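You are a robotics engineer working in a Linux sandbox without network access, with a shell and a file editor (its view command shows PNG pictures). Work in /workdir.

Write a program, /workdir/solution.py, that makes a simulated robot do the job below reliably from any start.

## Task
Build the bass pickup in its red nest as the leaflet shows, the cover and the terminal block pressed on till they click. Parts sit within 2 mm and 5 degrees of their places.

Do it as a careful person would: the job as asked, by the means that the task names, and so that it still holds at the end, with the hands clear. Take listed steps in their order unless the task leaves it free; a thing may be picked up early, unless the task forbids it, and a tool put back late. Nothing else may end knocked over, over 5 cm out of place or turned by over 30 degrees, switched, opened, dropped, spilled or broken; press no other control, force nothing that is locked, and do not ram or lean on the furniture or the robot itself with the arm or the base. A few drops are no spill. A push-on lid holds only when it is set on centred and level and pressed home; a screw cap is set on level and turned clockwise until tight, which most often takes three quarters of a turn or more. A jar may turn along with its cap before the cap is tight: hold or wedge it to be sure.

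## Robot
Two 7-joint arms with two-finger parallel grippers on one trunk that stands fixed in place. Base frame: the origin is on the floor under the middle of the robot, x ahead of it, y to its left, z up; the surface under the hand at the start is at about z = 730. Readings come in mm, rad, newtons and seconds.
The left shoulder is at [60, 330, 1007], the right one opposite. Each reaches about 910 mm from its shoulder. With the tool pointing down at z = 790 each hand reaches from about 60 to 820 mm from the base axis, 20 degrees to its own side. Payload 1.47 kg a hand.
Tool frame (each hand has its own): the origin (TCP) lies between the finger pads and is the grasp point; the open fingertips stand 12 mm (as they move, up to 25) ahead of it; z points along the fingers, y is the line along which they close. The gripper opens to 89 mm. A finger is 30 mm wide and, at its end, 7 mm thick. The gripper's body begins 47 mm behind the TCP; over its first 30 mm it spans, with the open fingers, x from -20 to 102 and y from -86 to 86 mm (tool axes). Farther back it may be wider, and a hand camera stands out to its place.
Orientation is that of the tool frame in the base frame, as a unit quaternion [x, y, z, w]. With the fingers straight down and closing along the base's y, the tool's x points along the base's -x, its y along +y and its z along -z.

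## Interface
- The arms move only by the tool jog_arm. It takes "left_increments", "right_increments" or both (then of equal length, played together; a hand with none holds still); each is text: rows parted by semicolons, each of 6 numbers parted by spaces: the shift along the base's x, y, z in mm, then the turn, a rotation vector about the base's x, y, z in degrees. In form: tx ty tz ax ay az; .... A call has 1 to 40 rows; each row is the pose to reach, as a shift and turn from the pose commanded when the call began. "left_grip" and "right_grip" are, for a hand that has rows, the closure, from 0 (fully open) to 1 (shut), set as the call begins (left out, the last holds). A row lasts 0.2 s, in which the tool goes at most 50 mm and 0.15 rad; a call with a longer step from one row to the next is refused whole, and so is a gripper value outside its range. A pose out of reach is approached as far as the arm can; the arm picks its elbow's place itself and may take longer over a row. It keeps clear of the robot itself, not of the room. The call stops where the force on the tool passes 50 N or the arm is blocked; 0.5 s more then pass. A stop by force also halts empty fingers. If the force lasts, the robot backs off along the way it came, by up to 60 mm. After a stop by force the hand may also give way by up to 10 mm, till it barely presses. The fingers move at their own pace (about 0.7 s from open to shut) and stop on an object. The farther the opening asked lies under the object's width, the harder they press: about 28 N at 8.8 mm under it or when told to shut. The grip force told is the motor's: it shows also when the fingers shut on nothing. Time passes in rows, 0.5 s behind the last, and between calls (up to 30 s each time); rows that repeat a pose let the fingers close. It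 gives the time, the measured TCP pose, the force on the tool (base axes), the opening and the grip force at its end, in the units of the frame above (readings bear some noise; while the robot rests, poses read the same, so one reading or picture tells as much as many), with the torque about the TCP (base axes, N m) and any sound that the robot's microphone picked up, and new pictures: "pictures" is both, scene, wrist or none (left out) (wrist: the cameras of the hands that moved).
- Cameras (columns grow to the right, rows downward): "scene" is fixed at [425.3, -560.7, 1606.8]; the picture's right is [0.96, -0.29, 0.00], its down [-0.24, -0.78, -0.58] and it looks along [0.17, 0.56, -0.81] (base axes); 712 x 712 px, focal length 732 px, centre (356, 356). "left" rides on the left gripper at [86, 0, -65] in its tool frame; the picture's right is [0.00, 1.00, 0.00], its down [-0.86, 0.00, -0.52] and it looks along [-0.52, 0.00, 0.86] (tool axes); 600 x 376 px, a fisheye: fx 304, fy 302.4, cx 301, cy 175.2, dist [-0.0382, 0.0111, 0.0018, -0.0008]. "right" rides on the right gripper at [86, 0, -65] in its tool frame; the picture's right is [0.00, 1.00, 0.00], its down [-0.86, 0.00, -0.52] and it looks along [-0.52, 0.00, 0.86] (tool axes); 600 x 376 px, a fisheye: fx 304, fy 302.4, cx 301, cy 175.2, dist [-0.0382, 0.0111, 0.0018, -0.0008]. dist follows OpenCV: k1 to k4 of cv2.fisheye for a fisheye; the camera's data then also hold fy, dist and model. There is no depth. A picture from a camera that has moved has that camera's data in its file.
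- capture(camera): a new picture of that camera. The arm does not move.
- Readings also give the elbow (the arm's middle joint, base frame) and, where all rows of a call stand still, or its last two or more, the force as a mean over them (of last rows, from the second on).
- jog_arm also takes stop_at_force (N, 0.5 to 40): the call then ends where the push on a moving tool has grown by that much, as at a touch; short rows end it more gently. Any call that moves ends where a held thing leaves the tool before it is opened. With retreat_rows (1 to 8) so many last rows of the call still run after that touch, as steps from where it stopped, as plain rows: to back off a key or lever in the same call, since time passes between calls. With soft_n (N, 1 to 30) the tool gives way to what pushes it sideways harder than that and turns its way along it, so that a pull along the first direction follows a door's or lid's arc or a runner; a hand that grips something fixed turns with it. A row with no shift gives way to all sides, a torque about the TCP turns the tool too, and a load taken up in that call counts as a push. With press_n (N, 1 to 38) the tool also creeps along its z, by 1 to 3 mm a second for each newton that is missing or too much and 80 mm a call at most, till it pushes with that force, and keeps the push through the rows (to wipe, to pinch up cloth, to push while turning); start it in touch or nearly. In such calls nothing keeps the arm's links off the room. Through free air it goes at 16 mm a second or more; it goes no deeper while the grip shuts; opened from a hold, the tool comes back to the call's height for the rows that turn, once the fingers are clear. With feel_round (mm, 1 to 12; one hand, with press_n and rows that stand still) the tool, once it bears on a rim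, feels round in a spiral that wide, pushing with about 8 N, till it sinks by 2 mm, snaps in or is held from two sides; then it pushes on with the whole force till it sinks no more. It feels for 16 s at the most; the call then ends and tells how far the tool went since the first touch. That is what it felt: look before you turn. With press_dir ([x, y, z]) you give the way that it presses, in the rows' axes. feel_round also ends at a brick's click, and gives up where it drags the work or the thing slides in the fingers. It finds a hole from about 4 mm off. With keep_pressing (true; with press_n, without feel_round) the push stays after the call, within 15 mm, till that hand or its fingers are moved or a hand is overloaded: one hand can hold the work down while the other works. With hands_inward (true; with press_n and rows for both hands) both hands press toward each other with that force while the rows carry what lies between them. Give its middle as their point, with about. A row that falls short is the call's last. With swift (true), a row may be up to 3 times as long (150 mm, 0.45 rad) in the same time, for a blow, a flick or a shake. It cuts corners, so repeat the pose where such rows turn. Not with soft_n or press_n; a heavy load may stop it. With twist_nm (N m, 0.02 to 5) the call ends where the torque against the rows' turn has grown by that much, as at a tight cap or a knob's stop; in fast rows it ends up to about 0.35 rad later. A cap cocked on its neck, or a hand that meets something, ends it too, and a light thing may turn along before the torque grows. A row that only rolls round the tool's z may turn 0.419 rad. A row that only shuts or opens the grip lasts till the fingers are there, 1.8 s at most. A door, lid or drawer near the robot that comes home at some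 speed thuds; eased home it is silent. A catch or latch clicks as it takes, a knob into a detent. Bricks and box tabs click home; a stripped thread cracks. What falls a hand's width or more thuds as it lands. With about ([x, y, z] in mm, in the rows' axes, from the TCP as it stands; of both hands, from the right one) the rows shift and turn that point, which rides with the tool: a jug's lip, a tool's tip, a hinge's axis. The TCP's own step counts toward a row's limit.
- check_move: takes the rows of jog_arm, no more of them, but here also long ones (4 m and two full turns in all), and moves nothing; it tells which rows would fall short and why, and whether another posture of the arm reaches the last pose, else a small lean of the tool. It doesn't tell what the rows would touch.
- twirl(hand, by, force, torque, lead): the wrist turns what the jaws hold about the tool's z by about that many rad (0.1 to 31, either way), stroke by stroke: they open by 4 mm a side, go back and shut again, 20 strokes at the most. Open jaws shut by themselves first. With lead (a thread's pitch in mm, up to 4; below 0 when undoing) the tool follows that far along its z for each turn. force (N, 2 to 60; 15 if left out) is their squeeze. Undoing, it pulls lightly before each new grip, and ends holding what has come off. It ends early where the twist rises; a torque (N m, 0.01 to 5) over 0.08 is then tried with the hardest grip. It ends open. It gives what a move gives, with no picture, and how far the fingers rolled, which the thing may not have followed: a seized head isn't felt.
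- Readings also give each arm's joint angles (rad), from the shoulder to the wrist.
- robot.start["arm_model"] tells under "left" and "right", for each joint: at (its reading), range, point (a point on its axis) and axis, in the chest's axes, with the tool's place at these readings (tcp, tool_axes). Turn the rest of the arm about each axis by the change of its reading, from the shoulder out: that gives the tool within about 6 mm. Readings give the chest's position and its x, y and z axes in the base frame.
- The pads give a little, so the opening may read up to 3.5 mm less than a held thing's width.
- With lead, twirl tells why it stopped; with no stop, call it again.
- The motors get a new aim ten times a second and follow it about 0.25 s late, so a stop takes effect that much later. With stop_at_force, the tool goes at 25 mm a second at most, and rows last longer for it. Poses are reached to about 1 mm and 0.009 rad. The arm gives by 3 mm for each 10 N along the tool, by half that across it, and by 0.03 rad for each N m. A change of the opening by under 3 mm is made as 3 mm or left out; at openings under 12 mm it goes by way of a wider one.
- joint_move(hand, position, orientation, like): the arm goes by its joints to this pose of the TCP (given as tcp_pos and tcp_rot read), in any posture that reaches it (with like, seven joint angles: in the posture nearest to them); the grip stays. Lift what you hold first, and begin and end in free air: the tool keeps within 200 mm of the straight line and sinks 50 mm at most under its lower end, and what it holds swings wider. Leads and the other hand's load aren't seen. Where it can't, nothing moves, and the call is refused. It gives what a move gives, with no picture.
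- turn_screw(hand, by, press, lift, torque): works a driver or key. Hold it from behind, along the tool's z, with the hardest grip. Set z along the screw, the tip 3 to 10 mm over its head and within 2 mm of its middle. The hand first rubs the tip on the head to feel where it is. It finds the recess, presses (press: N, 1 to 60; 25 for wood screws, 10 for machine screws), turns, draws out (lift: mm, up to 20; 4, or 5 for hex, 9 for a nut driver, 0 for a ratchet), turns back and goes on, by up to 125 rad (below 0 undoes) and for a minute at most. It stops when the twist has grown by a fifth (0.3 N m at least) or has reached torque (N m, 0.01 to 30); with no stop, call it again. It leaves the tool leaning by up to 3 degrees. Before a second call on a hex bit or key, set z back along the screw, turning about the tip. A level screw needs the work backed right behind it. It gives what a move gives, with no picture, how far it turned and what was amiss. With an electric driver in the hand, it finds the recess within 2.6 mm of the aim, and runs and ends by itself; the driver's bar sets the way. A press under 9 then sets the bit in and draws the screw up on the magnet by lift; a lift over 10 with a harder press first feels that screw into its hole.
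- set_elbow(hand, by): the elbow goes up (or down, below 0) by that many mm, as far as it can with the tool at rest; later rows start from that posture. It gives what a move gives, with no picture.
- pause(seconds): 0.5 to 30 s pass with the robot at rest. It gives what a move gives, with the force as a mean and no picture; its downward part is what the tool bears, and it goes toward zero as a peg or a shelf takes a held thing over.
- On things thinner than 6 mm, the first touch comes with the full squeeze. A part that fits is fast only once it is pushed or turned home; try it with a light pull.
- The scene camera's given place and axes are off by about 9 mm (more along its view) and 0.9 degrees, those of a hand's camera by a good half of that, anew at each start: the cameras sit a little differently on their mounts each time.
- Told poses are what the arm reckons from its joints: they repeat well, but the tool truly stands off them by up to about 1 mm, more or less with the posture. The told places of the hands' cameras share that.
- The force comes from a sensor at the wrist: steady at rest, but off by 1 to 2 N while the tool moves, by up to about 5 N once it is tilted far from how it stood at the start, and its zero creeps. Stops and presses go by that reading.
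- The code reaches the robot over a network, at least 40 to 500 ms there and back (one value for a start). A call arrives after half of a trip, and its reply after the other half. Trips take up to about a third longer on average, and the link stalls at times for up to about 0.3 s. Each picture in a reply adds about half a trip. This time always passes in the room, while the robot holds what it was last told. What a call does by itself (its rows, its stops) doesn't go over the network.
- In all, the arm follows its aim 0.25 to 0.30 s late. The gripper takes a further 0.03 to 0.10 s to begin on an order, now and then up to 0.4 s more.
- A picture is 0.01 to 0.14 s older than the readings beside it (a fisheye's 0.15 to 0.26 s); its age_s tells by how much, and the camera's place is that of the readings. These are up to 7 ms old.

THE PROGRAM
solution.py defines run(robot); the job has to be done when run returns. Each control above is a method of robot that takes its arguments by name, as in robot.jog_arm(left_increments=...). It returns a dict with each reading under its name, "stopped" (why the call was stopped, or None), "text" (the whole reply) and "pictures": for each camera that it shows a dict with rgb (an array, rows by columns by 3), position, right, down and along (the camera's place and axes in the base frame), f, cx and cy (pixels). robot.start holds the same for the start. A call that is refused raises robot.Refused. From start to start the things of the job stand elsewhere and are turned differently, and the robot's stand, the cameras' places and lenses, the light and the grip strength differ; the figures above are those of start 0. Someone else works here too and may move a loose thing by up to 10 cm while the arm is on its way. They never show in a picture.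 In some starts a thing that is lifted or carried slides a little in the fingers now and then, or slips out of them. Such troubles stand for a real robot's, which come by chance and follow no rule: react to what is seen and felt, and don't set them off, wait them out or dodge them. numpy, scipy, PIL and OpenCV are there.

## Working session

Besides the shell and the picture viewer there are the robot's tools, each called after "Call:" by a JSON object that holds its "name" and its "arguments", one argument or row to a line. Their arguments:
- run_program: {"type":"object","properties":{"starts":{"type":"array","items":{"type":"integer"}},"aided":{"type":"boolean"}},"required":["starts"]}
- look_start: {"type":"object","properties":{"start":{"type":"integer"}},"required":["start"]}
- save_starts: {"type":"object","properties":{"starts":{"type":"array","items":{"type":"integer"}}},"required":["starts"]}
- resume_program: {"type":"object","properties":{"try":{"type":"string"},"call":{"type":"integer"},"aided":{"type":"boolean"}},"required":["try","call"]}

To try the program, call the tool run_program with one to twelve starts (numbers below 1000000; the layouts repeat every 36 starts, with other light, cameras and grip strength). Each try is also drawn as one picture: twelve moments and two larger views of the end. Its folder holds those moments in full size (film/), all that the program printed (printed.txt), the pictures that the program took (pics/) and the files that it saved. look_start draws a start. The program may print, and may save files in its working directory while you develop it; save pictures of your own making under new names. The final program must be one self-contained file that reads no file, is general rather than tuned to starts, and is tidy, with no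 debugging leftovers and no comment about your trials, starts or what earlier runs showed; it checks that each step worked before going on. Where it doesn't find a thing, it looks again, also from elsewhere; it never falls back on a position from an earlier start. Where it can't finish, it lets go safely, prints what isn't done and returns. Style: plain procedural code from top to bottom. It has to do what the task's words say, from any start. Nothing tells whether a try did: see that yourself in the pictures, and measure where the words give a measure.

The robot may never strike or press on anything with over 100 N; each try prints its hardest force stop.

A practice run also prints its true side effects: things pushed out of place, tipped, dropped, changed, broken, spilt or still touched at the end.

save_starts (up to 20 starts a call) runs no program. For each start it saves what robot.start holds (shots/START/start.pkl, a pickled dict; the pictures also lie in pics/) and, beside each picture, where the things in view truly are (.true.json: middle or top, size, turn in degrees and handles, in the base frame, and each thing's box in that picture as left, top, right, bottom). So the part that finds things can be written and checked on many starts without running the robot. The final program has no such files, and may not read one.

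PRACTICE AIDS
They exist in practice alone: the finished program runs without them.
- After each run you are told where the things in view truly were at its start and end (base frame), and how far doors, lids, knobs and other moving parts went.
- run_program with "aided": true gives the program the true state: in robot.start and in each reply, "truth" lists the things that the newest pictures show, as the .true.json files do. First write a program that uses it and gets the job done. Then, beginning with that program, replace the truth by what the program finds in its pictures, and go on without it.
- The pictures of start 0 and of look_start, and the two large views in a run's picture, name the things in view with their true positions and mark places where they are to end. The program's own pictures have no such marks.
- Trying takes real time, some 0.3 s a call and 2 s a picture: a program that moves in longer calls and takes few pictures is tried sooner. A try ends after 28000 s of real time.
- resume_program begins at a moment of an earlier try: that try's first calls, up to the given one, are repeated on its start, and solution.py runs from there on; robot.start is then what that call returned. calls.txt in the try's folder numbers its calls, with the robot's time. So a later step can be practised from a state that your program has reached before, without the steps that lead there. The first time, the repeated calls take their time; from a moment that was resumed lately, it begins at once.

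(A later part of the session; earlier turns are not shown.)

View /workdir/v/a.png

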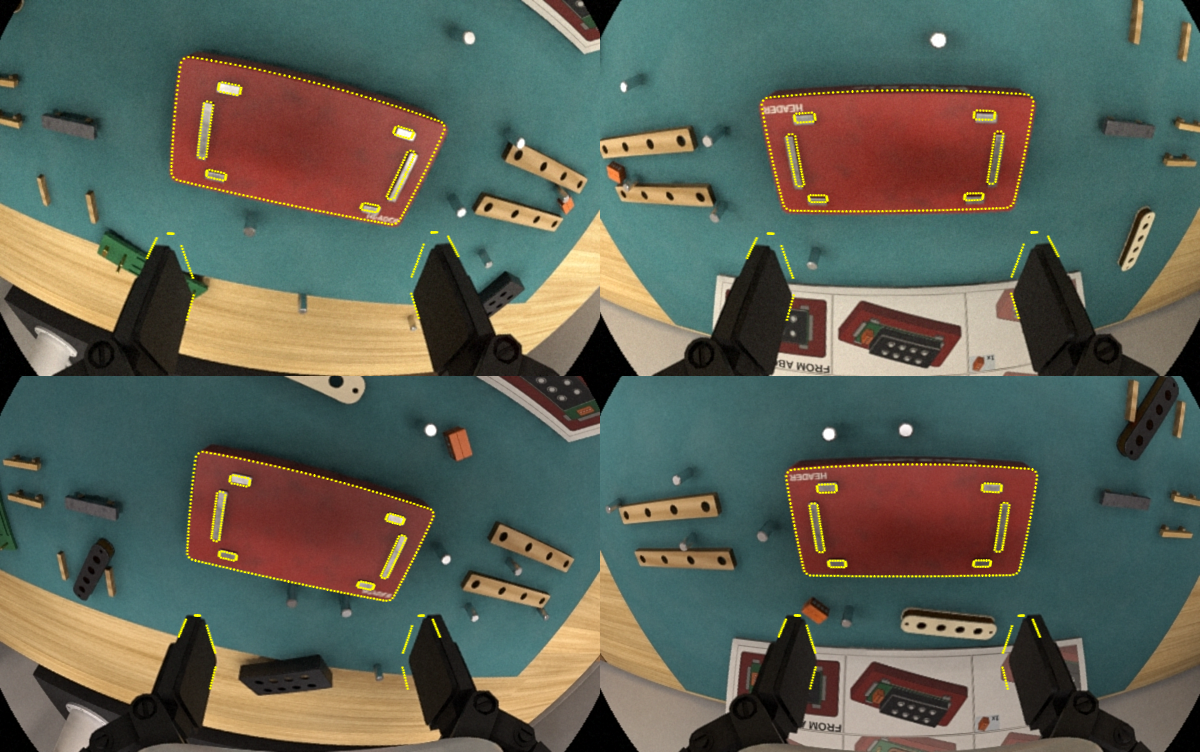

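```bash
cd /workdir && wc -l src/*.py && cat mk.sh && ls runs | tail -30 && cat src/a_geometry.py
```

```text
  209 src/a_geometry.py
  105 src/b_parts.py
  273 src/c_motion.py
  575 src/d_vision.py
  191 src/e_planning.py
  371 src/f_work.py
 1724 total
#!/bin/bash
# mk.sh [extra files]: build solution.py
cd /workdir; cat src/*.py "$@" > solution.py; python3 -m pyflakes solution.py 2>/dev/null | head; python3 -c "compile(open('solution.py').read(),'s','exec')"; wc -l solution.py
015_start154
015_start155
015_start156
015_start157
015_start158
015_start159
015_start160
015_start161
015_start162
015_start163
016_start152
016_start153
016_start154
016_start155
016_start156
016_start157
016_start159
016_start160
016_start161
016_start162
017_start182
017_start187
017_start201
017_start208
017_start212
018_start216
018_start217
018_start219
018_start220
018_start222
from itertools import product

import cv2
import numpy as np
from scipy import ndimage
from scipy.spatial.transform import Rotation

X, Y, Z = np.eye(3)


# ---------------------------------------------------------------- frames (4 x 4, mm)

def frame(place=(0, 0, 0), axes=None):
    pose = np.eye(4)
    pose[:3, 3] = place
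    if axes is not None:
        pose[:3, :3] = axes
    return pose


def turn(axis, degrees):
    return frame(axes=cv2.Rodrigues(np.asarray(axis, float) * np.radians(degrees))[0])


def shift(x=0.0, y=0.0, z=0.0):
    return frame((x, y, z))


def inverse(pose):
    return frame(-pose[:3, :3].T @ pose[:3, 3], pose[:3, :3].T)


def carry(pose, points):
    return np.asarray(points, float) @ pose[:3, :3].T + pose[:3, 3]


def nudge(six):
    """The frame of a shift (mm) and a rotation vector (degrees)."""
    return frame(six[:3], cv2.Rodrigues(np.radians(np.asarray(six[3:6], float)))[0])


def turn_between(start, goal):
    """Rotation vector (degrees, base axes) that takes one frame's axes to another's."""
    return np.degrees(Rotation.from_matrix(goal[:3, :3] @ start[:3, :3].T).as_rotvec())


def unit(vectors):
    vectors = np.asarray(vectors, float)
    return vectors / (np.linalg.norm(vectors, axis=-1, keepdims=True) + 1e-12)


def heading(direction):
    return np.degrees(np.arctan2(direction[1], direction[0]))


def lean(direction):
    """Degrees between a direction and straight up."""
    return np.degrees(np.arccos(np.clip(unit(direction)[2], -1, 1)))


# ---------------------------------------------------------------- lenses

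def to_pixels(lens, points):
    """Pixels of points given in the camera's own frame."""
    x, y, z = points[..., 0], points[..., 1], points[..., 2]
    if lens["dist"] is None:
        scale = 1 / np.maximum(z, 1e-6)
    else:
        radius = np.hypot(x, y) + 1e-9
        angle = np.arctan2(radius, z)
        square, (k1, k2, k3, k4) = np.minimum(angle, 1.5) ** 2, lens["dist"]
        scale = angle * (1 + square * (k1 + square * (k2 + square * (k3 + square * k4)))) / radius
    return np.stack([lens["cx"] + lens["fx"] * scale * x, lens["cy"] + lens["fy"] * scale * y], -1)


def to_rays(lens, pixels):
    """Unit rays of pixels, in the camera's own frame."""
    pixels = np.asarray(pixels, float)
    x = (pixels[..., 0] - lens["cx"]) / lens["fx"]
    y = (pixels[..., 1] - lens["cy"]) / lens["fy"]
    if lens["dist"] is None:
        return unit(np.stack([x, y, np.ones_like(x)], -1))
    bent = np.hypot(x, y) + 1e-9
    angle = bent
    for _ in range(6):
        angle = bent / np.polyval([*lens["dist"][::-1], 1], angle ** 2)
    return np.stack([np.sin(angle) * x / bent, np.sin(angle) * y / bent, np.cos(angle)], -1)


def sample(image, pixels):
    """Values of an image at an array of pixels of any shape."""
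    flat = np.clip(pixels, -5, 5000).reshape(-1, 2).astype(np.float32)
    count = len(flat)
    flat = np.concatenate([flat, np.zeros((-count % 1024 or 1024, 2), np.float32)]).reshape(-1, 1024, 2)
    values = cv2.remap(image, flat, None, cv2.INTER_LINEAR, borderMode=cv2.BORDER_REPLICATE)
    return values.reshape(-1, *image.shape[2:])[:count].reshape(*pixels.shape[:-1], *image.shape[2:])


# ---------------------------------------------------------------- edge models
# An edge model is an array with one row for each sample: its place, the edge's
# direction, the normals of the two faces that meet there, and, for the flank
# of a rod, the rod's signed radius.

def edge(start, end, face_a, face_b, step=2.0, radius=0.0):
    start, end = np.asarray(start, float), np.asarray(end, float)
    count = max(2, int(np.linalg.norm(end - start) / step + 0.37))
    places = start + (end - start) * ((np.arange(count) + 0.5) / count)[:, None]
    rest = np.r_[unit(end - start), face_a, face_b, radius]
    return np.hstack([places, np.tile(rest, (count, 1))])


def arc(x, y, z, radius, face=Z, outward=1, span=(0, 360), count=20):
    angles = np.radians(span[0] + (span[1] - span[0]) * (np.arange(count) + 0.5) / count)
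    spokes = np.stack([np.cos(angles), np.sin(angles), np.zeros(count)], 1)
    return np.hstack([spokes * radius + (x, y, z), np.cross(Z, spokes), np.tile(face, (count, 1)),
                      spokes * outward, np.zeros((count, 1))])


def rim(x, y, z, length, width, corner=0.0, face=Z, outward=1, step=2.0):
    """The outline of a level rectangle with rounded corners."""
    a, b = length / 2, width / 2
    clip = max(corner, 0.6)
    pieces = []
    for s in (1, -1):
        pieces.append(edge((x - a + clip, y + s * b, z), (x + a - clip, y + s * b, z), face, Y * s * outward, step))
        pieces.append(edge((x + s * a, y - b + clip, z), (x + s * a, y + b - clip, z), face, X * s * outward,
                           min(step, width / 6)))
    if corner > 2.5:
        for k, (sx, sy) in enumerate(((1, 1), (-1, 1), (-1, -1), (1, -1))):
            pieces.append(arc(x + sx * (a - corner), y + sy * (b - corner), z, corner, face, outward,
                              (90 * k, 90 * k + 90), 8 if corner > 7 else 3))
    return np.vstack(pieces)


def rod(x, y, low, high, radius, step=1.5):
    return np.vstack([edge((x, y, low), (x, y, high), Z, -Z, step, s * radius) for s in (1, -1)])


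def cuboid(x, y, low, high, length, width, step=2.0):
    posts = [edge((x + sx * length / 2, y + sy * width / 2, low + 0.5),
                  (x + sx * length / 2, y + sy * width / 2, high - 0.5), X * sx, Y * sy, step)
             for sx in (1, -1) for sy in (1, -1)]
    return np.vstack([rim(x, y, high, length, width, step=step),
                      rim(x, y, low, length, width, face=-Z, step=step), *posts])


def cube_faces():
    """The outlines of the six faces of a cube that spans -1 to 1, as rows of points."""
    run, ones = np.linspace(-1, 1, 8), np.ones(8)
    square = np.stack([np.r_[run, ones, -run, -ones], np.r_[-ones, run, ones, -run], np.ones(32)], 1)
    return np.array([np.roll(square * side, axis, 1) for side in (1, -1) for axis in range(3)])


CUBE_FACES = cube_faces()


def box(x, y, low, high, length, width):
    """A solid block, as its frame and half sizes."""
    return shift(x, y, (low + high) / 2), np.array([length, width, high - low]) / 2


def moved(pose, boxes, grow=0.0):
    return [(pose @ centre, half + grow) for centre, half in boxes]


def hidden(eye, points, boxes):
    """Which points have one of the boxes between them and the eye."""
    result = np.zeros(len(points), bool)
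    for centre, half in boxes:
        back = inverse(centre)
        origin = carry(back, eye)
        way = carry(back, points) - origin
        way[np.abs(way) < 1e-9] = 1e-9
        near, far = (-half - origin) / way, (half - origin) / way
        enter, leave = np.minimum(near, far).max(1), np.maximum(near, far).min(1)
        result |= (enter < leave) & (enter < 1) & (leave > 0)
    return result


def gap_to(points, boxes):
    """Distance of each point from the nearest box, negative inside it."""
    result = np.full(len(points), 1e3)
    for centre, half in boxes:
        over = np.abs(carry(inverse(centre), points)) - half
        result = np.minimum(result, np.linalg.norm(np.maximum(over, 0), axis=1) + np.minimum(over.max(1), 0))
    return result


def lift_needed(tools, boxes, around):
    """For each tool frame, how far it must rise before its boxes clear the boxes around (below 0: room to spare)."""
    placed = tools[:, None] @ np.array([centre for centre, _ in boxes])
    halves = np.array([half for _, half in boxes])
    stands, sizes = np.array([centre for centre, _ in around]), np.array([half for _, half in around])
    extents = (np.abs(placed[..., :3, :3]) @ halves[..., None])[..., 0]
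    spans = (np.abs(stands[:, :3, :3]) @ sizes[..., None])[..., 0]
    apart = placed[:, :, None, :3, 3] - stands[:, :3, 3]
    apart[..., :2] = np.abs(apart[..., :2])
    n, b, m = np.nonzero((apart < extents[:, :, None] + spans + (0, 0, 20)).all(-1))
    own, other = placed[n, b, :3, :3], stands[m, :3, :3]
    a, c = own.transpose(0, 2, 1), other.transpose(0, 2, 1)
    axes = np.concatenate([a, c, np.cross(a[:, :, None], c[:, None]).reshape(-1, 9, 3)], 1)
    touch = np.abs(axes @ own) @ halves[b, :, None] + np.abs(axes @ other) @ sizes[m, :, None] + 1e-4
    offset = axes @ (placed[n, b, :3, 3] - stands[m, :3, 3])[..., None]
    rate = np.where(np.abs(axes[..., 2:]) < 1e-9, 1e-9, axes[..., 2:])
    first, second = ((-touch - offset) / rate)[..., 0], ((touch - offset) / rate)[..., 0]
    low, high = np.minimum(first, second).max(1), np.maximum(first, second).min(1)
    result = np.full(len(tools), -20.0)
    np.maximum.at(result, n[low < high], high[low < high])
    return result
```

```bash
cd /workdir && cat src/b_parts.py
```

```text
# ---------------------------------------------------------------- the parts
# A part's frame lies in the middle of its body, with z up as the part sits in the
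# pickup. The jaws take it across y. The nest's frame lies on its top, amid its guides,
# with x toward the header's end.

SIZE = {"baseplate": (126.4, 54, 5), "spacer": (62, 6, 6), "magnet": (62, 12, 6),
        "cream": (95, 22, 13), "black": (95, 22, 13), "pole": (9, 9, 22),
        "cover": (101.5, 52.2, 19.4), "block": (12, 22, 15), "pair of pins": (3, 26.4, 15)}
MIDDLE, ROW, PITCH, PIN, SIDE_POCKET, HEADER = -10.0, 11.7, 19.05, 42.7, 20.2, 54.5
HOLES = [(k - 1.5) * PITCH for k in range(4)]
NEST_HEIGHT, MAT_HEIGHT, REST_HEIGHT, GUIDE_HEIGHT = 22.0, 10.0, 8.0, 2.0

# The leaflet's steps: each part's name and its seat (the baseplate's on the nest, the others' on the baseplate).
SEATS = {"baseplate": shift(0, 0, 2.5),
         "spacer 1": shift(MIDDLE, SIDE_POCKET, 3.2), "spacer 2": shift(MIDDLE, -SIDE_POCKET, 3.2),
         "magnet": shift(MIDDLE, 0, 3.2),
         "cream bobbin": shift(MIDDLE, ROW, 13), "black bobbin": shift(MIDDLE, -ROW, 13),
         **{f"pole {k + 1}": shift(MIDDLE + HOLES[k % 4], ROW if k < 4 else -ROW, 13.5) for k in range(8)},
         "cover": shift(MIDDLE, 0, 12.2), "block": shift(HEADER, 0, 10)}

# How far above its seat a part first meets what guides it, and from how high it may slide home alone.
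ENTRY = {"baseplate": 2.5, "spacer": 2.5, "magnet": 2.5, "cream": 11.5, "black": 11.5,
         "pole": 16.5, "cover": 16.5, "block": 7.0}
SLIDE = {"baseplate": 0.5, "spacer": 0.6, "magnet": 0.6, "cream": 6.5, "black": 6.5,
         "pole": 10.0, "cover": 0.0, "block": 0.0}
# How far above its seat a part may stop and yet surely be in its guides; the flat ones are always felt in.
SURELY_IN = {"cream": 3.0, "black": 3.0, "pole": 3.5, "cover": 3.0, "block": 1.5}
FEEL_FORCE = {"cover": 10, "block": 22}
CLICKING = ("cover", "block")


def kind_of(name):
    return name.split()[0]


def edges_of_nest():
    guides = [rim(s * 67, 0, 1.8, 6, 40) for s in (1, -1)]
    guides += [rim(s * 55.7, t * 30.8, 1.8, 13.5, 6) for s in (1, -1) for t in (1, -1)]
    return np.vstack([rim(-2, 0, -1.9, 176, 90, 6, step=3), *guides])


def edges_of_baseplate():
    length, width, _ = SIZE["baseplate"]
    pieces = [rim(0, 0, 2.5, length, width, 3), rim(0, 0, -2.5, length, width, 3, face=-Z),
              cuboid(HEADER, 0, 2.5, 9.5, 5, 15, 1.2), rim(MIDDLE, 0, 2.5, 63.2, 13.1, outward=-1, step=3)]
    for s in (1, -1):
        pieces.append(rim(MIDDLE, s * SIDE_POCKET, 2.5, 63.2, 7, outward=-1, step=3))
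        pieces += [rod(MIDDLE + t * PIN, s * ROW, 3.5, 14.5, 1.5) for t in (1, -1)]
    return np.vstack(pieces)


def edges_of_bobbin():
    return np.vstack([rim(0, 0, 6.5, 95, 22, 9), rim(0, 0, -6.5, 95, 22, 9, face=-Z),
                      *[arc(x, 0, 6.5, 5, outward=-1) for x in HOLES],
                      *[arc(s * PIN, 0, 6.5, 2, outward=-1, count=8) for s in (1, -1)]])


def edges_of_cover():
    length, width, height = SIZE["cover"]
    return np.vstack([rim(0, 0, height / 2, length, width, 3), rim(0, 0, -height / 2, length, width, 3, face=-Z),
                      *[arc(x, s * ROW, height / 2, 5.5, outward=-1, count=16) for x in HOLES for s in (1, -1)]])


def edges_of_pole():
    return np.vstack([arc(0, 0, 11, 4, count=24), arc(0, 0, -11, 4, face=-Z, count=24), rod(0, 0, -9.5, 9.5, 4.5)])


EDGES = {"nest": edges_of_nest(), "baseplate": edges_of_baseplate(),
         "spacer": cuboid(0, 0, -3, 3, 62, 6), "magnet": cuboid(0, 0, -3, 3, 62, 12),
         "cream": edges_of_bobbin(), "black": edges_of_bobbin(), "pole": edges_of_pole(),
         "cover": edges_of_cover(), "block": cuboid(0, 0, -7.5, 7.5, 12, 22, 1.2)}

OUTLINES = {kind: np.vstack([rim(0, 0, s * height / 2, length, width, corner, face=s * Z) for s in (1, -1)])
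            for kind, corner in (("baseplate", 3), ("cream", 9), ("black", 9), ("cover", 3))
            for length, width, height in [SIZE[kind]]}
OUTLINES.update({kind: EDGES[kind] for kind in ("spacer", "magnet", "pole", "block")})
OUTLINES["disc"] = arc(0, 0, 11, 4.2, count=32)
OUTLINES["disc"][:, 9:12] -= 1.5 * Z

SOLIDS = {kind: [(frame(), np.array(size) / 2)] for kind, size in SIZE.items()}
SOLIDS["baseplate"] += [box(HEADER, 0, 2.5, 9.5, 5, 15)]
SOLIDS["baseplate"] += [box(MIDDLE + t * PIN, s * ROW, 2.5, 17.5, 3, 3) for s in (1, -1) for t in (1, -1)]
SOLIDS["nest"] = [box(-2, 0, -NEST_HEIGHT, 0, 176, 90), *[box(s * 67, 0, 0, GUIDE_HEIGHT, 6, 40) for s in (1, -1)],
                  *[box(s * 55.7, t * 30.8, 0, GUIDE_HEIGHT, 13.5, 6) for s in (1, -1) for t in (1, -1)]]


def spins_of(kind):
    """The turns about its own z that leave a part looking the same."""
    step = {"baseplate": 360, "pole": 15}.get(kind, 180)
    return np.array([turn(Z, angle) for angle in range(0, 360, step)])


def roll_of(pose):
    """How many degrees a part is rolled about its y, away from upright, to the nearest quarter turn."""
    return int(90 * round(np.degrees(np.arctan2(-pose[2, 0], pose[2, 2])) / 90)) % 360


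def corners_of(kind):
    return np.array(list(product((-0.5, 0.5), repeat=3))) * SIZE[kind]


def half_height(kind, pose):
    return np.abs(pose[2, :3]) @ SIZE[kind] / 2
```

```bash
cd /workdir && cat src/c_motion.py
```

```text
# ---------------------------------------------------------------- what is known

HANDS = ("right", "left")
SIDE = {"left": 1, "right": -1}
DOWN = turn(Y, 180)
MOUNT = frame((86.2, 0, -65), np.array([[0, 1, 0], [-0.8563, 0, -0.5165], [-0.5165, 0, 0.8563]]).T)
ELBOW_OUT = [-1.0, 1.5, 2.0, 1.96, -1.3, 1.95, -2.1]
FULL_OPEN = 89.0
ELBOW_ROOM = 695.0    # how far to the side of the nest an elbow may go, for the room's wall

session = {}    # the robot, and the hand that is at work
arms = {}       # for each hand: its last readings and its camera's calibration
bench = {}      # the nest, the mat and the fixed things around them
loose = {}      # for each kind, the poses of the parts that lie about
fitted = {}     # for each part that is in, its pose on the baseplate (the baseplate's on the nest)


def pose_in_nest(name):
    on_nest = bench["nest"] @ fitted["baseplate"]
    return on_nest if name == "baseplate" else on_nest @ fitted[name]


def assembly(berths={}):
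    """Boxes for the nest and all that is in it, some kinds with a berth around them."""
    boxes = moved(bench["nest"], SOLIDS["nest"])
    for name in fitted:
        boxes += moved(pose_in_nest(name), SOLIDS[kind_of(name)], berths.get(kind_of(name), 0) * (X + Y))
    return boxes


def obstacles(but=None):
    """Boxes for all that a hand could hit, except the loose part at that pose."""
    if "racks" not in bench:
        return [box(650, 0, 600, 800, 900, 1400)]
    boxes = bench["floors"] + bench["leaflet"] + bench["racks"] + assembly({"pole": 0.7, "cover": 3.5})
    for kind, poses in loose.items():
        boxes += [solid for pose in poses if pose is not but for solid in moved(pose, SOLIDS[kind], (2.5, 2.5, 1.0))]
    return boxes


# ---------------------------------------------------------------- the arms

def fingertip(width):
    """How far the fingertips stand ahead of the TCP at an opening."""
    return np.sqrt(55 ** 2 - (width / 2 - 9) ** 2) - 29.6


def hand_boxes(narrow, wide):
    """Boxes, in the tool's frame, for all that the hand fills between two openings."""
    tip = fingertip(np.clip(18, narrow, wide))
    boxes = [box(0, 0, -47, tip - 40, 40, wide + 72), box(0, 0, -77, -47, 42, 172), box(82, 0, -110, -47, 44, 50),
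             box(0, 0, -140, -77, 90, 130), box(0, 0, -200, -140, 160, 160), box(0, 0, -320, -200, 220, 220)]
    inner = narrow / 2 + 0.3
    for outer, back, front in ((wide / 2 + 7.6, tip - 16.5, tip), (wide / 2 + 12.6, tip - 40, tip - 16)):
        boxes += [box(0, s * (inner + outer) / 2, back, front, 30, outer - inner) for s in (1, -1)]
    return boxes


def to_shoulder(hand, tools):
    """From the wrist to the shoulder, for one tool frame or a stack of them."""
    return np.array([60, 330 * SIDE[hand], 1007]) - (tools[..., :3, 3] - 246.8 * tools[..., :3, 2])


def to_elbow(hand, tools, outward):
    """From the wrist to the elbow, when that share of the arm's bend points out to the side."""
    way = to_shoulder(hand, tools)
    bend = np.sqrt(np.maximum(361 ** 2 - np.sum(way ** 2, -1, keepdims=True) / 4, 0))
    return 0.55 * way + outward * bend * SIDE[hand] * unit(np.cross(way, Z))


def elbow_room(hand, tools):
    """How much farther out the elbow could go."""
    out = 330 + SIDE[hand] * (to_elbow(hand, tools, 0.92) - to_shoulder(hand, tools))[..., 1]
    return ELBOW_ROOM + (SIDE[hand] * bench["nest"][1, 3] if "nest" in bench else -145) - out


def wrist_angle(hand, tools):
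    """The angle (degrees) that the last joint would take, with the elbow held out to the side."""
    elbow = to_elbow(hand, tools, 0.8)
    seen = np.arctan2(np.sum(elbow * tools[..., :3, 1], -1), np.sum(elbow * tools[..., :3, 0], -1))
    return (SIDE[hand] * np.degrees(seen) + 10.6) % 360 - 180


def strain(hand, tools):
    """How awkward tool frames are for an arm: zero at ease, infinite out of reach."""
    way = to_shoulder(hand, tools)
    span = np.linalg.norm(way, axis=-1)
    along = np.sum(way * tools[..., :3, 2], -1)
    stretch = np.hypot(along, np.sqrt(span ** 2 - along ** 2) - 76)
    wrist, room = np.abs(wrist_angle(hand, tools)), elbow_room(hand, tools)
    cost = sum(np.maximum(excess, 0) ** 2 for excess in (
        (stretch - 615) / 20, (wrist - 130) / 15, (along / span - 0.3) / 0.2, (380 - span) / 40, (20 - room) / 12))
    beyond = (stretch > 641) | (wrist > 158) | (along > 0.65 * span) | (span < 300) | (room < 0)
    return np.where(beyond | (tools[..., 2, 2] > -0.53), np.inf, cost)


def note(reply):
    """Take over a reply's readings, and return a view for each hand camera's picture in it."""
    views = {}
    session["clicks"] += any(word in str(reply.get("heard")) for word in ("click", "snap"))
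    for hand, arm in arms.items():
        told = frame(reply[hand + "_tcp_pos"], Rotation.from_quat(reply[hand + "_tcp_rot"]).as_matrix())
        picture = reply["pictures"].get(hand)
        if picture:
            axes = Rotation.from_matrix(np.array([picture["right"], picture["down"], picture["along"]]).T)
            finer = frame(picture["position"], axes.as_matrix()) @ inverse(MOUNT)
            arm["biases"].append(finer[:3, 3] - told[:3, 3])
            told = finer
        else:
            told[:3, 3] += np.mean(arm["biases"][-6:], 0) if arm["biases"] else 0
        arm.update(told=told, width=reply[hand + "_width"], squeeze=reply[hand + "_gripper_force"],
                   wrist=np.degrees(reply[hand + "_joint angles"][6]))
        if picture:
            views[hand] = {"hand": hand, "told": told, "width": arm["width"], "rgb": picture["rgb"],
                           "light": (picture["rgb"].astype(np.float32) / 255) ** 2.2,
                           "fx": picture["f"], "fy": picture["fy"], "cx": picture["cx"], "cy": picture["cy"],
                           "dist": list(picture["dist"])}
    return views


def tool(hand):
    return frame(arms[hand]["offset"]) @ arms[hand]["told"]


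def aim(hand):
    """The pose that a hand was last told to take. The tool stands within a millimetre of it."""
    return frame(arms[hand]["offset"]) @ arms[hand]["aim"]


def settle(hand, sent=None):
    """Keep track of a hand's aim: the pose that it was sent to, drawn toward the readings."""
    arm = arms[hand]
    arm["aim"] = arm["told"]
    if sent is not None:
        way, swing = (sent - tool(hand))[:3, 3], turn_between(tool(hand), sent)
        if np.linalg.norm(way) < 2 and np.linalg.norm(swing) < 1.5:
            arm["aim"] = frame(arm["told"][:3, 3] + 0.75 * way, (turn(swing, 0.75) @ arm["told"])[:3, :3])


def raised(pose, height, up=Z):
    return frame(height * up) @ pose


def between(start, goal, step=45.0):
    """Frames on the straight, shortest way to a goal, each within one row of the last."""
    way, swing = goal[:3, 3] - start[:3, 3], turn_between(start, goal)
    count = max(1, int(np.ceil(max(np.linalg.norm(way) / step, np.linalg.norm(swing) / 8))))
    return [frame(start[:3, 3] + way * k / count, (turn(swing, k / count) @ start)[:3, :3])
            for k in range(1, count + 1)]


def rows_text(start, frames):
    rows = [np.r_[pose[:3, 3] - start[:3, 3], turn_between(start, pose)] for pose in frames]
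    return "; ".join(" ".join(f"{value:.3f}" for value in row) for row in rows)


def jog(hand, frames, opening=None, look=False, **options):
    """Move a hand through frames. Returns the reply, with the view under "view" if one was asked for."""
    frames = list(frames) + [frames[-1]] * (2 if look else 0)
    if opening is not None:
        options[hand + "_grip"] = float(np.clip(1 - opening / FULL_OPEN, 0, 1))
    while True:
        rows, frames = frames[:40], frames[40:]
        options[hand + "_increments"] = rows_text(aim(hand), rows)
        reply = session["robot"].jog_arm(pictures="wrist" if look and not frames else "none", **options)
        reply["view"] = note(reply).get(hand)
        settle(hand, None if reply["stopped"] or "press_n" in options else rows[-1])
        if not frames or reply["stopped"]:
            return reply
        frames = between(aim(hand), frames[0], 48)[:-1] + frames


def route(hand, start, goal, wrist):
    """Frames from start to goal, with the hand turning the way round that its wrist allows."""
    swing = np.cross(start[:3, 2], goal[:3, 2])
    swing = unit(swing) * np.degrees(np.arctan2(np.linalg.norm(swing), start[:3, 2] @ goal[:3, 2]))
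    twist = heading((turn(swing, 1) @ start)[:3, :3].T @ goal[:3, 0])
    twist += 360 * round((SIDE[hand] * (wrist - wrist_angle(hand, goal)) - twist) / 360)
    way = goal[:3, 3] - start[:3, 3]
    count = int(max(np.linalg.norm(way) / 40, (abs(twist) + np.linalg.norm(swing)) / 7.9)) + 1
    return np.array([frame(start[:3, 3] + way * part, (turn(swing, part) @ start @ turn(Z, twist * part))[:3, :3])
                     for part in np.arange(count + 1) / count])


def safe_route(hand, goal, boxes):
    """A route that rises over all in its way, and swerves toward the robot round what is too tall."""
    start = aim(hand)
    straight = route(hand, start, goal, arms[hand]["wrist"])
    boxes, around = moved(frame(), boxes, 5.0), obstacles()
    choices = []
    for swerve in (0, 40, 80, 130):
        path = straight.copy()
        path[:, 0, 3] -= swerve * np.sin(np.linspace(0, np.pi, len(path))) ** 0.5
        needed = path[:, 2, 3] + lift_needed(path, boxes, around) + 6
        needed = ndimage.maximum_filter1d(np.maximum(needed, path[:, 2, 3]), 3, mode="nearest")
        path[:, 2, 3] = np.minimum(np.maximum.accumulate(needed), np.maximum.accumulate(needed[::-1])[::-1])
        excess = path[:, 2, 3].max() - straight[:, 2, 3].max()
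        choices.append((max(excess - 60, 0) + 0.1 * swerve + 20 * np.isinf(strain(hand, path)).sum(), path))
        if choices[-1][0] <= 0.1 * swerve:
            break
    path = min(choices, key=lambda choice: choice[0])[1]
    frames = between(start, path[0], 15) + [path[0]] if path[0][2, 3] > start[2, 3] + 0.5 else []
    for here, there in zip(path[:-1], path[1:]):
        frames += between(here, there)
    return frames + (between(path[-1], goal, 20) if path[-1][2, 3] > goal[2, 3] + 0.01 else [])


def travel(hand, goal, opening=None, load=(), look=False):
    """Bring a hand to a goal through free air, after the other hand has made room. It stops if its load falls."""
    other = session.get("hand")
    session["hand"] = hand
    if other not in (None, hand):
        park(other)
    width = arms[hand]["width"]
    boxes = hand_boxes(*sorted((width, width if opening is None else opening))) + list(load)
    for _ in range(3):
        reply = jog(hand, safe_route(hand, goal, boxes), opening, look)
        if not reply["stopped"] or (load and arms[hand]["width"] < width - 2.5):
            return reply
        jog(hand, between(aim(hand), frame((-15, 0, 35)) @ aim(hand), 10))
    raise RuntimeError(reply["stopped"])


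def park(hand):
    """Take an empty hand out to its own side, turning it only as far as needed."""
    goals = np.array([shift(x, y * SIDE[hand], 950) @ turn(Z, yaw) @ DOWN
                      for x, y, yaw in product((420, 490, 560), (470, 420, 370, 320), range(0, 360, 15))])
    turning = np.abs(wrist_angle(hand, goals) - arms[hand]["wrist"])
    goal = goals[np.argmin(strain(hand, goals) + turning / 40 + goals[:, 0, 3] / 150 - np.abs(goals[:, 1, 3]) / 50)]
    width = arms[hand]["width"]
    jog(hand, safe_route(hand, goal, hand_boxes(width, width)))


def viewpoint(hands, point, distance, sights=(Z,), yaw=None):
    """The hand and the tool frame that best see a point from one of these directions, and from about that yaw."""
    choices = []
    for hand in hands:
        across = unit(np.cross(Z, to_shoulder(hand, frame(point))))
        for tilt, angle, aside in product((0, 10, 20, 30, 40), range(0, 360, 15), (0, -22, 22)):
            pose = turn(across, tilt) @ turn(Z, angle) @ DOWN
            aim = pose @ MOUNT @ turn(X, 4) @ turn(Y, aside) @ shift(z=distance)
            pose[:3, 3] = point - aim[:3, 3]
            off = np.degrees(np.arccos(np.clip(np.max(unit(sights) @ -aim[:3, 2]), -1, 1)))
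            away = (np.linalg.norm(turn_between(tool(hand), pose)) / 150 if yaw is None
                    else abs((angle - yaw + 180) % 360 - 180) / 20)
            choices.append((strain(hand, pose) + tilt / 10 + abs(aside) / 12 + (off / 22) ** 2 + away
                            + (0 if hand == session.get("hand") else 1), hand, pose))
    clear = lift_needed(np.array([pose for _, _, pose in choices]), hand_boxes(12, FULL_OPEN), obstacles()) < -12
    cost, hand, pose = min(((cost if ok else np.inf, hand, pose) for (cost, hand, pose), ok in zip(choices, clear)),
                           key=lambda choice: choice[0])
    return (hand, pose) if np.isfinite(cost) else (None, None)


def get_ready(robot):
    """Take the first readings and swing both elbows out, which lets each hand cross the middle."""
    for known in (session, arms, bench, loose, fitted):
        known.clear()
    session.update(robot=robot, failed=[], clicks=0)
    for hand in HANDS:
        arms[hand] = {"biases": [], "offset": np.zeros(3), "mount": MOUNT}
    note(robot.start)
    for hand, place in (("right", [480, -370, 980]), ("left", [540, 200, 980])):
        note(robot.joint_move(hand=hand, position=place, orientation=[0, 1, 0, 0], like=ELBOW_OUT))
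        settle(hand)


def survey_pose(hand, x, y, z):
    """The tool frame that has a hand's camera look down on the bench from that place."""
    pose = turn(Z, 90 * SIDE[hand]) @ turn(Y, 15) @ DOWN
    pose[:3, 3] = np.array([x, y, z]) - (pose @ MOUNT)[:3, 3]
    return pose
```

```bash
cd /workdir && sed -n 1,300p src/d_vision.py
```

```text
# ---------------------------------------------------------------- colours

# log(red / green) and log(blue / green), counted from those of the mat
COLOURS = {"mat": (0, 0), "wood": (0.57, -0.33), "grey": (0.43, -0.01), "green": (-0.07, -0.35),
           "cream": (0.47, -0.17), "orange": (0.95, -0.52), "red": (1.38, -0.14)}
USUAL_SHARE = {"baseplate": 0.5, "spacer": 0.55, "magnet": 0.5, "cream": 0.85, "black": 0.55,
               "pole": 0.5, "cover": 0.65, "block": 0.6}
COLOUR_OF = {"nest": "red", "baseplate": "green", "spacer": "wood", "magnet": "grey", "cream": "cream",
             "black": "grey", "pole": "grey", "cover": "grey", "block": "orange"}


def chroma(rgb):
    logs = np.log(cv2.GaussianBlur(rgb.astype(np.float32), (0, 0), 0.7) + 8)
    return logs[..., [0, 2]] - logs[..., 1:2]


def mat_tint(views):
    """The mat's colour as this camera sees it."""
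    values = np.concatenate([chroma(view["rgb"])[::3, ::3].reshape(-1, 2) for view in views])
    tint = np.array([-0.42, 0.0])
    for radius in (0.25, 0.15, 0.1):
        tint = np.median(values[np.linalg.norm(values - tint, axis=1) < radius], 0)
    return tint


def colour_map(view, colour):
    """For each pixel, how surely it has that colour."""
    if "colours" not in view:
        values = chroma(view["rgb"]) - arms[view["hand"]]["tint"].astype(np.float32)
        misses = np.array([np.sum((values - np.float32(centre)) ** 2, -1) for centre in COLOURS.values()])
        weights = np.exp((misses.min(0) - misses) / (2 * 0.07 ** 2))
        view["colours"] = dict(zip(COLOURS, np.uint8(255 * weights / weights.sum(0))))
    maps = view["colours"]
    return (maps[colour] + np.float32(0.6 * (colour in ("wood", "grey"))) * maps["cream"]) / np.float32(255)


# ---------------------------------------------------------------- fitting edge models to pictures

def view_tool(view):
    return frame(arms[view["hand"]]["offset"]) @ view["told"]


def camera(view):
    return view_tool(view) @ arms[view["hand"]]["mount"]


def finger_shadows(width, grow=1.5):
    """Boxes, in the tool's frame, for what of the gripper can hide a thing from its camera."""
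    tip = fingertip(width)
    boxes = [box(0, 0, -90, -55, 60, 150)]
    for s in (1, -1):
        boxes += [box(0, s * (width / 2 + 3.8 + grow / 2), tip - 18, tip + grow, 30 + 2 * grow, 7.6 + 2 * grow),
                  box(0, s * (width / 2 + 6.3 + grow / 2), tip - 42, tip - 15, 30 + 2 * grow, 12.6 + 2 * grow),
                  box(0, s * (width / 2 + 16), tip - 90, tip - 38, 40, 46)]
    return boxes


def finger_edges(width):
    tip, half = fingertip(width), width / 2
    return np.vstack([piece for s in (1, -1) for piece in (
        edge((15, s * (half + 7.6), tip - 15), (15, s * (half + 7.6), tip - 4), X, X, 1),
        edge((13.5, s * (half + 2.5), tip), (13.5, s * (half + 5.2), tip), X, X, 0.4),
        edge((-10, s * half, tip - 1.8), (10, s * half, tip - 1.8), X, X, 1.5),
        edge((-14.75, s * half, tip - 20), (-14.75, s * half, tip - 6), X, X, 1.5))])


def edge_places(model, pose):
    """Places and directions of a model's samples, for a pose in the camera's frame."""
    points, tangents = carry(pose, model[:, :3]), model[:, 3:6] @ pose[:3, :3].T
    return points + model[:, 12:] * unit(np.cross(tangents, points)), tangents


def in_picture(view, points):
    pixels = to_pixels(view, points)
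    height, width = view["rgb"].shape[:2]
    return ((pixels > 4) & (pixels < (width - 5, height - 5))).all(-1) & (unit(points)[..., 2] > 0.53)


def visible_edges(view, model, pose, boxes, outline=False):
    """The samples that show in a view; with outline, only those on the thing's silhouette."""
    points, _ = edge_places(model, pose)
    facing = np.sum(model[:, 6:12].reshape(-1, 2, 3) @ pose[:3, :3].T * -unit(points)[:, None], -1)
    shown = (facing.max(1) > 0.05) & in_picture(view, points) & ~hidden(np.zeros(3), points, boxes)
    return model[shown & (facing.min(1) < 0.1)] if outline else model[shown]


def edge_normals(view, model, pose):
    """The samples' pixels, and the unit normals of their edges there, pointing out of the thing."""
    points, tangents = edge_places(model, pose)
    pixels = to_pixels(view, points)
    along = unit(to_pixels(view, points + 0.1 * tangents) - pixels)
    normals = np.stack([-along[:, 1], along[:, 0]], 1)
    outward = (model[:, 6:9] + model[:, 9:12]) @ pose[:3, :3].T + points - carry(pose, model[:, :3])
    signs = np.sum((to_pixels(view, points + 0.1 * outward) - pixels) * normals, 1)
    return pixels, np.where(signs[:, None] < 0, -normals, normals)


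def seek_edges(view, model, pose, reach, colour):
    """Where the picture's edge lies nearest to each sample: pixels, normals and weights.

    With a colour, the edge sought is where that colour ends."""
    pixels, normals = edge_normals(view, model, pose)
    steps = np.arange(-reach - 2.5, reach + 2.51, 0.5)
    sideways = np.arange(-1.5, 1.6)[:, None] * (normals[:, None, ::-1] * (1, -1))
    grid = (pixels[:, None] + steps[:, None] * normals[:, None])[:, :, None] + sideways[:, None]
    profile = sample(view["light"] if colour is None else colour_map(view, colour), grid).mean(2)
    slope = 2 * ndimage.gaussian_filter1d(profile, 1.3, axis=1, order=1, mode="nearest")
    if colour is None:
        slope = np.linalg.norm(slope, axis=2)
        strength = 116 * slope / (profile.mean(2) + 0.004) ** 0.55
    else:
        slope = np.maximum(-slope, 0)
        strength = 70 * slope
    peaks = (slope >= np.roll(slope, -1, 1)) & (slope > np.roll(slope, 1, 1)) & (np.abs(steps) <= reach + 0.25)
    merit = np.where(peaks, strength / (strength + 10) * np.exp(-(steps / reach) ** 2), 0)
    rows, best = np.arange(len(model)), np.clip(merit.argmax(1), 1, len(steps) - 2)
    before, at, after = (slope[rows, best + k] for k in (-1, 0, 1))
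    found = steps[best] + 0.5 * np.clip(0.5 * (before - after) / (before - 2 * at + after - 1e-12), -0.5, 0.5)
    power = np.where(merit.max(1) > 0, strength[rows, best] ** 2, 0)
    return pixels + found[:, None] * normals, normals, power / (power + 36)


def solve(scene, spread, reaches, colour=None, start=None):
    """The numbers that lay a scene's models on their pictures' edges, and the share of edges met.

    scene(numbers) lists (view, model, pose, hiding boxes), the last two in the camera's frame.
    Each number is expected within its spread of zero."""
    spread = np.asarray(spread, float)
    numbers, free = np.zeros(len(spread)) if start is None else start.copy(), np.flatnonzero(spread)
    for reach in reaches:
        items = scene(numbers)
        models = [visible_edges(view, model, pose, boxes, colour is not None) for view, model, pose, boxes in items]
        if sum(map(len, models)) < 8:
            return numbers, 0.0
        found = [seek_edges(item[0], model, item[2], reach, colour) for item, model in zip(items, models)]
        targets, normals, weights = (np.concatenate(parts) for parts in zip(*found))
        trials = [numbers] + [numbers + 1e-3 * np.eye(len(spread))[k] for k in free]
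        pixels = np.array([np.concatenate([to_pixels(item[0], edge_places(model, item[2])[0])
                                           for item, model in zip(scene(trial), models)]) for trial in trials])
        misses = np.sum((pixels - targets) * normals, -1)
        slopes, step = (misses[1:] - misses[0]).T / 1e-3, np.zeros(len(free))
        for k in range(8):
            trust = weights / (1 + ((misses[0] + slopes @ step) / max(0.3, 0.6 * reach / (1 + k))) ** 2)
            step = -np.linalg.solve(slopes.T @ (slopes * trust[:, None]) + np.diag(spread[free] ** -2.0),
                                    slopes.T @ (trust * misses[0]) + numbers[free] / spread[free] ** 2)
        numbers[free] += step
    return numbers, float(np.mean(weights * np.exp(-((misses[0] + slopes @ step) / 0.8) ** 2)))


def fit(views, model, pose, spread, reaches=(3, 2, 1.5), colour=None, hiders=(), start=None):
    """A model's pose, refined on pictures within the spread (mm, degrees, own axes), and the share of edges met."""
    backs = [inverse(camera(view)) for view in views]
    boxes = [moved(back @ view_tool(view), finger_shadows(view["width"])) + moved(back, hiders)
             for view, back in zip(views, backs)]
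    if start is not None:
        step = inverse(pose) @ start
        start = np.r_[step[:3, 3], turn_between(frame(), step)]

    def scene(six):
        trial = pose @ nudge(six)
        return [(view, model, back @ trial, hiding) for view, back, hiding in zip(views, backs, boxes)]

    numbers, share = solve(scene, spread, reaches, colour, start)
    return pose @ nudge(numbers), share


# ---------------------------------------------------------------- searching the bench by colour

def level_grid(region, level, step):
    """Points over a region (x from, x to, y from, y to)."""
    xs, ys = np.meshgrid(np.arange(*region[:2], step), np.arange(*region[2:], step), indexing="ij")
    return np.stack([xs, ys, np.full(xs.shape, level)], -1).astype(np.float32)


def open_pixels(view, known):
    """For each pixel, whether it shows something else than the fingers and the known boxes."""
    clear = np.zeros(view["rgb"].shape[:2], np.uint8)
    cv2.circle(clear, (int(view["cx"]), int(view["cy"])), int(view["fx"]), 1, -1)
    clear[[0, 1, -2, -1]] = clear[:, [0, 1, -2, -1]] = 0
    boxes = moved(view_tool(view), finger_shadows(view["width"], 2.0)) + list(known)
    for centre, half in moved(inverse(camera(view)), boxes):
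        for outline in to_pixels(view, carry(centre, CUBE_FACES * half)):
            cv2.fillPoly(clear, [outline.round().astype(np.int32)], 0)
    return clear.astype(np.float32)


def plan_view(views, colour, grid, known=()):
    """The share of a colour at each point of a grid, over all views, and how well each point is seen."""
    total, seen = np.zeros(grid.shape[:2], np.float32), np.zeros(grid.shape[:2], np.float32)
    for view in views:
        back = inverse(camera(view)).astype(np.float32)
        points = np.float32(grid) @ back[:3, :3].T + back[:3, 3]
        clear = open_pixels(view, known)
        both = sample(np.dstack([clear, clear * colour_map(view, colour)]), to_pixels(view, points))
        weight = (300 * float(camera(view)[2, 3] - grid[0, 0, 2]) / np.einsum("ijk,ijk->ij", points, points)) ** 2
        seen += weight * both[..., 0]
        total += weight * both[..., 1]
    return total / (seen + 1e-3), seen


def stencil(length, width, yaw, step):
    """A kernel that rewards a colour inside a footprint, and counts it against the bands around it."""
    radius = int((np.hypot(length, width) / 2 + 12) / step)
    xs, ys = np.mgrid[-radius:radius + 1, -radius:radius + 1] * step
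    along, across = np.abs(carry(turn(Z, -yaw), np.stack([xs, ys, 0 * xs], -1))[..., :2]).transpose(2, 0, 1)
    if length == width:
        along = across = np.hypot(xs, ys)
    gap = 2.0 + 0.06 * width
    beyond, beside = along - length / 2, across - width / 2
    inside = (beyond <= -1) & (beside <= -1)
    sides = (beside > gap) & (beside <= gap + 4) & ((length == width) | (beyond < 0))
    ends = (beyond > gap) & (beyond <= gap + 4) & ((length == width) | (beside < 0))
    return np.float32(inside / inside.sum() - 0.7 * sides / sides.sum() - 0.6 * ends / ends.sum())


def match(views, colour, footprint, grid, count=1, known=(), allowed=True):
    """The best places on a grid for a footprint of that colour: a list of (score, frame)."""
    length, width = footprint
    share, _ = plan_view(views, colour, grid, known)
    best, yaws = np.full(share.shape, -9, np.float32), np.zeros(share.shape, np.float32)
    for yaw in [0] if length == width else np.arange(0, 180, 7.5 if length > 3 * width else 15):
        score = cv2.filter2D(share, -1, stencil(length, width, yaw, grid[1, 0, 0] - grid[0, 0, 0]),
                             borderType=cv2.BORDER_CONSTANT)
        yaws[score > best] = yaw
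        best = np.maximum(best, score)
    best, found = np.where(allowed, best, -9), []
    for _ in range(count):
        i, j = np.unravel_index(best.argmax(), best.shape)
        found.append((float(best[i, j]), frame(grid[i, j]) @ turn(Z, yaws[i, j])))
        near = np.s_[max(i - 80, 0):i + 80, max(j - 80, 0):j + 80]
        local = np.abs(carry(inverse(found[-1][1]), grid[near]))
        best[near][(local[..., 0] < 0.5 * length + 6) & (local[..., 1] < 0.5 * width + 6)] = -9
    return found


# ---------------------------------------------------------------- the cameras, the nest and its surroundings

WORK, TABLE = (310, 960, -640, 620), 730.0


def rough_nest(views):
    score, pose = match(views, "red", (176, 90), level_grid(WORK, TABLE + MAT_HEIGHT + NEST_HEIGHT, 3.0))[0]
    return pose if score > 0.5 else None


def calibrate(hand, views, nest):
    """Fit a camera's mount to its views of the nest and of its own fingers. Returns the nest and the share met."""
    def unpack(numbers):
        return MOUNT @ nudge(numbers[:6]), nest @ nudge(np.r_[numbers[6:9], 0, 0, numbers[9]])

    def scene(numbers, model, fingers=False):
        mount, pose = unpack(numbers)
        back = inverse(mount)
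        items = [(view, model, back @ inverse(view["told"]) @ pose, moved(back, finger_shadows(view["width"], 4)))
                 for view in views]
        return items + [(view, finger_edges(view["width"]), back, []) for view in views if fingers]

    body = np.vstack([rim(0, 0, -1.9, 176, 90, 6, step=4), rim(0, 0, -NEST_HEIGHT, 176, 90, 6, face=-Z, step=4)])
    spread = np.array([4, 4, 7, 0.6, 0.6, 0.6, 9, 9, 0, 4])
    numbers, _ = solve(lambda trial: scene(trial, body), spread, (16, 12, 8, 5, 3), "red")
    arms[hand]["mount"], nest = unpack(numbers)
    label = level_grid((66, 84, -43, -36), 0, 1.0)
    nest = min([nest, nest @ turn(Z, 180)], key=lambda pose: plan_view(views[-2:], "red", carry(pose, label))[0].mean())
    nest, numbers[6:] = nest @ shift(2), 0
    numbers, _ = solve(lambda trial: scene(trial, EDGES["nest"]), spread, (4, 3), start=numbers)
    spread[8] = 3
    numbers, share = solve(lambda trial: scene(trial, EDGES["nest"], True), spread, (8, 6, 4, 3, 2, 1.5), start=numbers)
    arms[hand]["mount"], nest = unpack(numbers)
    return nest, share


def rectangle_box(points, low, high, grow):
    (x, y), (length, width), yaw = cv2.minAreaRect(points[:, :2].astype(np.float32))
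    return shift(x, y, (low + high) / 2) @ turn(Z, yaw), np.array([length + grow, width + grow, high - low]) / 2


def patches(mask, least):
    """The connected patches of a mask with at least that many points, the largest first."""
    _, labels, stats, _ = cv2.connectedComponentsWithStats(mask.astype(np.uint8))
    areas = stats[1:, cv2.CC_STAT_AREA]
    return [labels == k + 1 for k in np.argsort(-areas) if areas[k] >= least]


def on_mat(points, margin=0.0):
    centre, half = bench["mat"]
    return (np.abs(carry(inverse(centre), points))[..., :2] < half[:2] - margin).all(-1)


def floor_under(points):
    return bench["nest"][2, 3] - NEST_HEIGHT - MAT_HEIGHT * ~on_mat(points)


def bare_around(points):
    """How far (mm) the mat was seen to be bare around points."""
    return sample(bench["bare"], (points[..., 1::-1] - (WORK[2], WORK[0])) / 2)


def map_bench(views):
```

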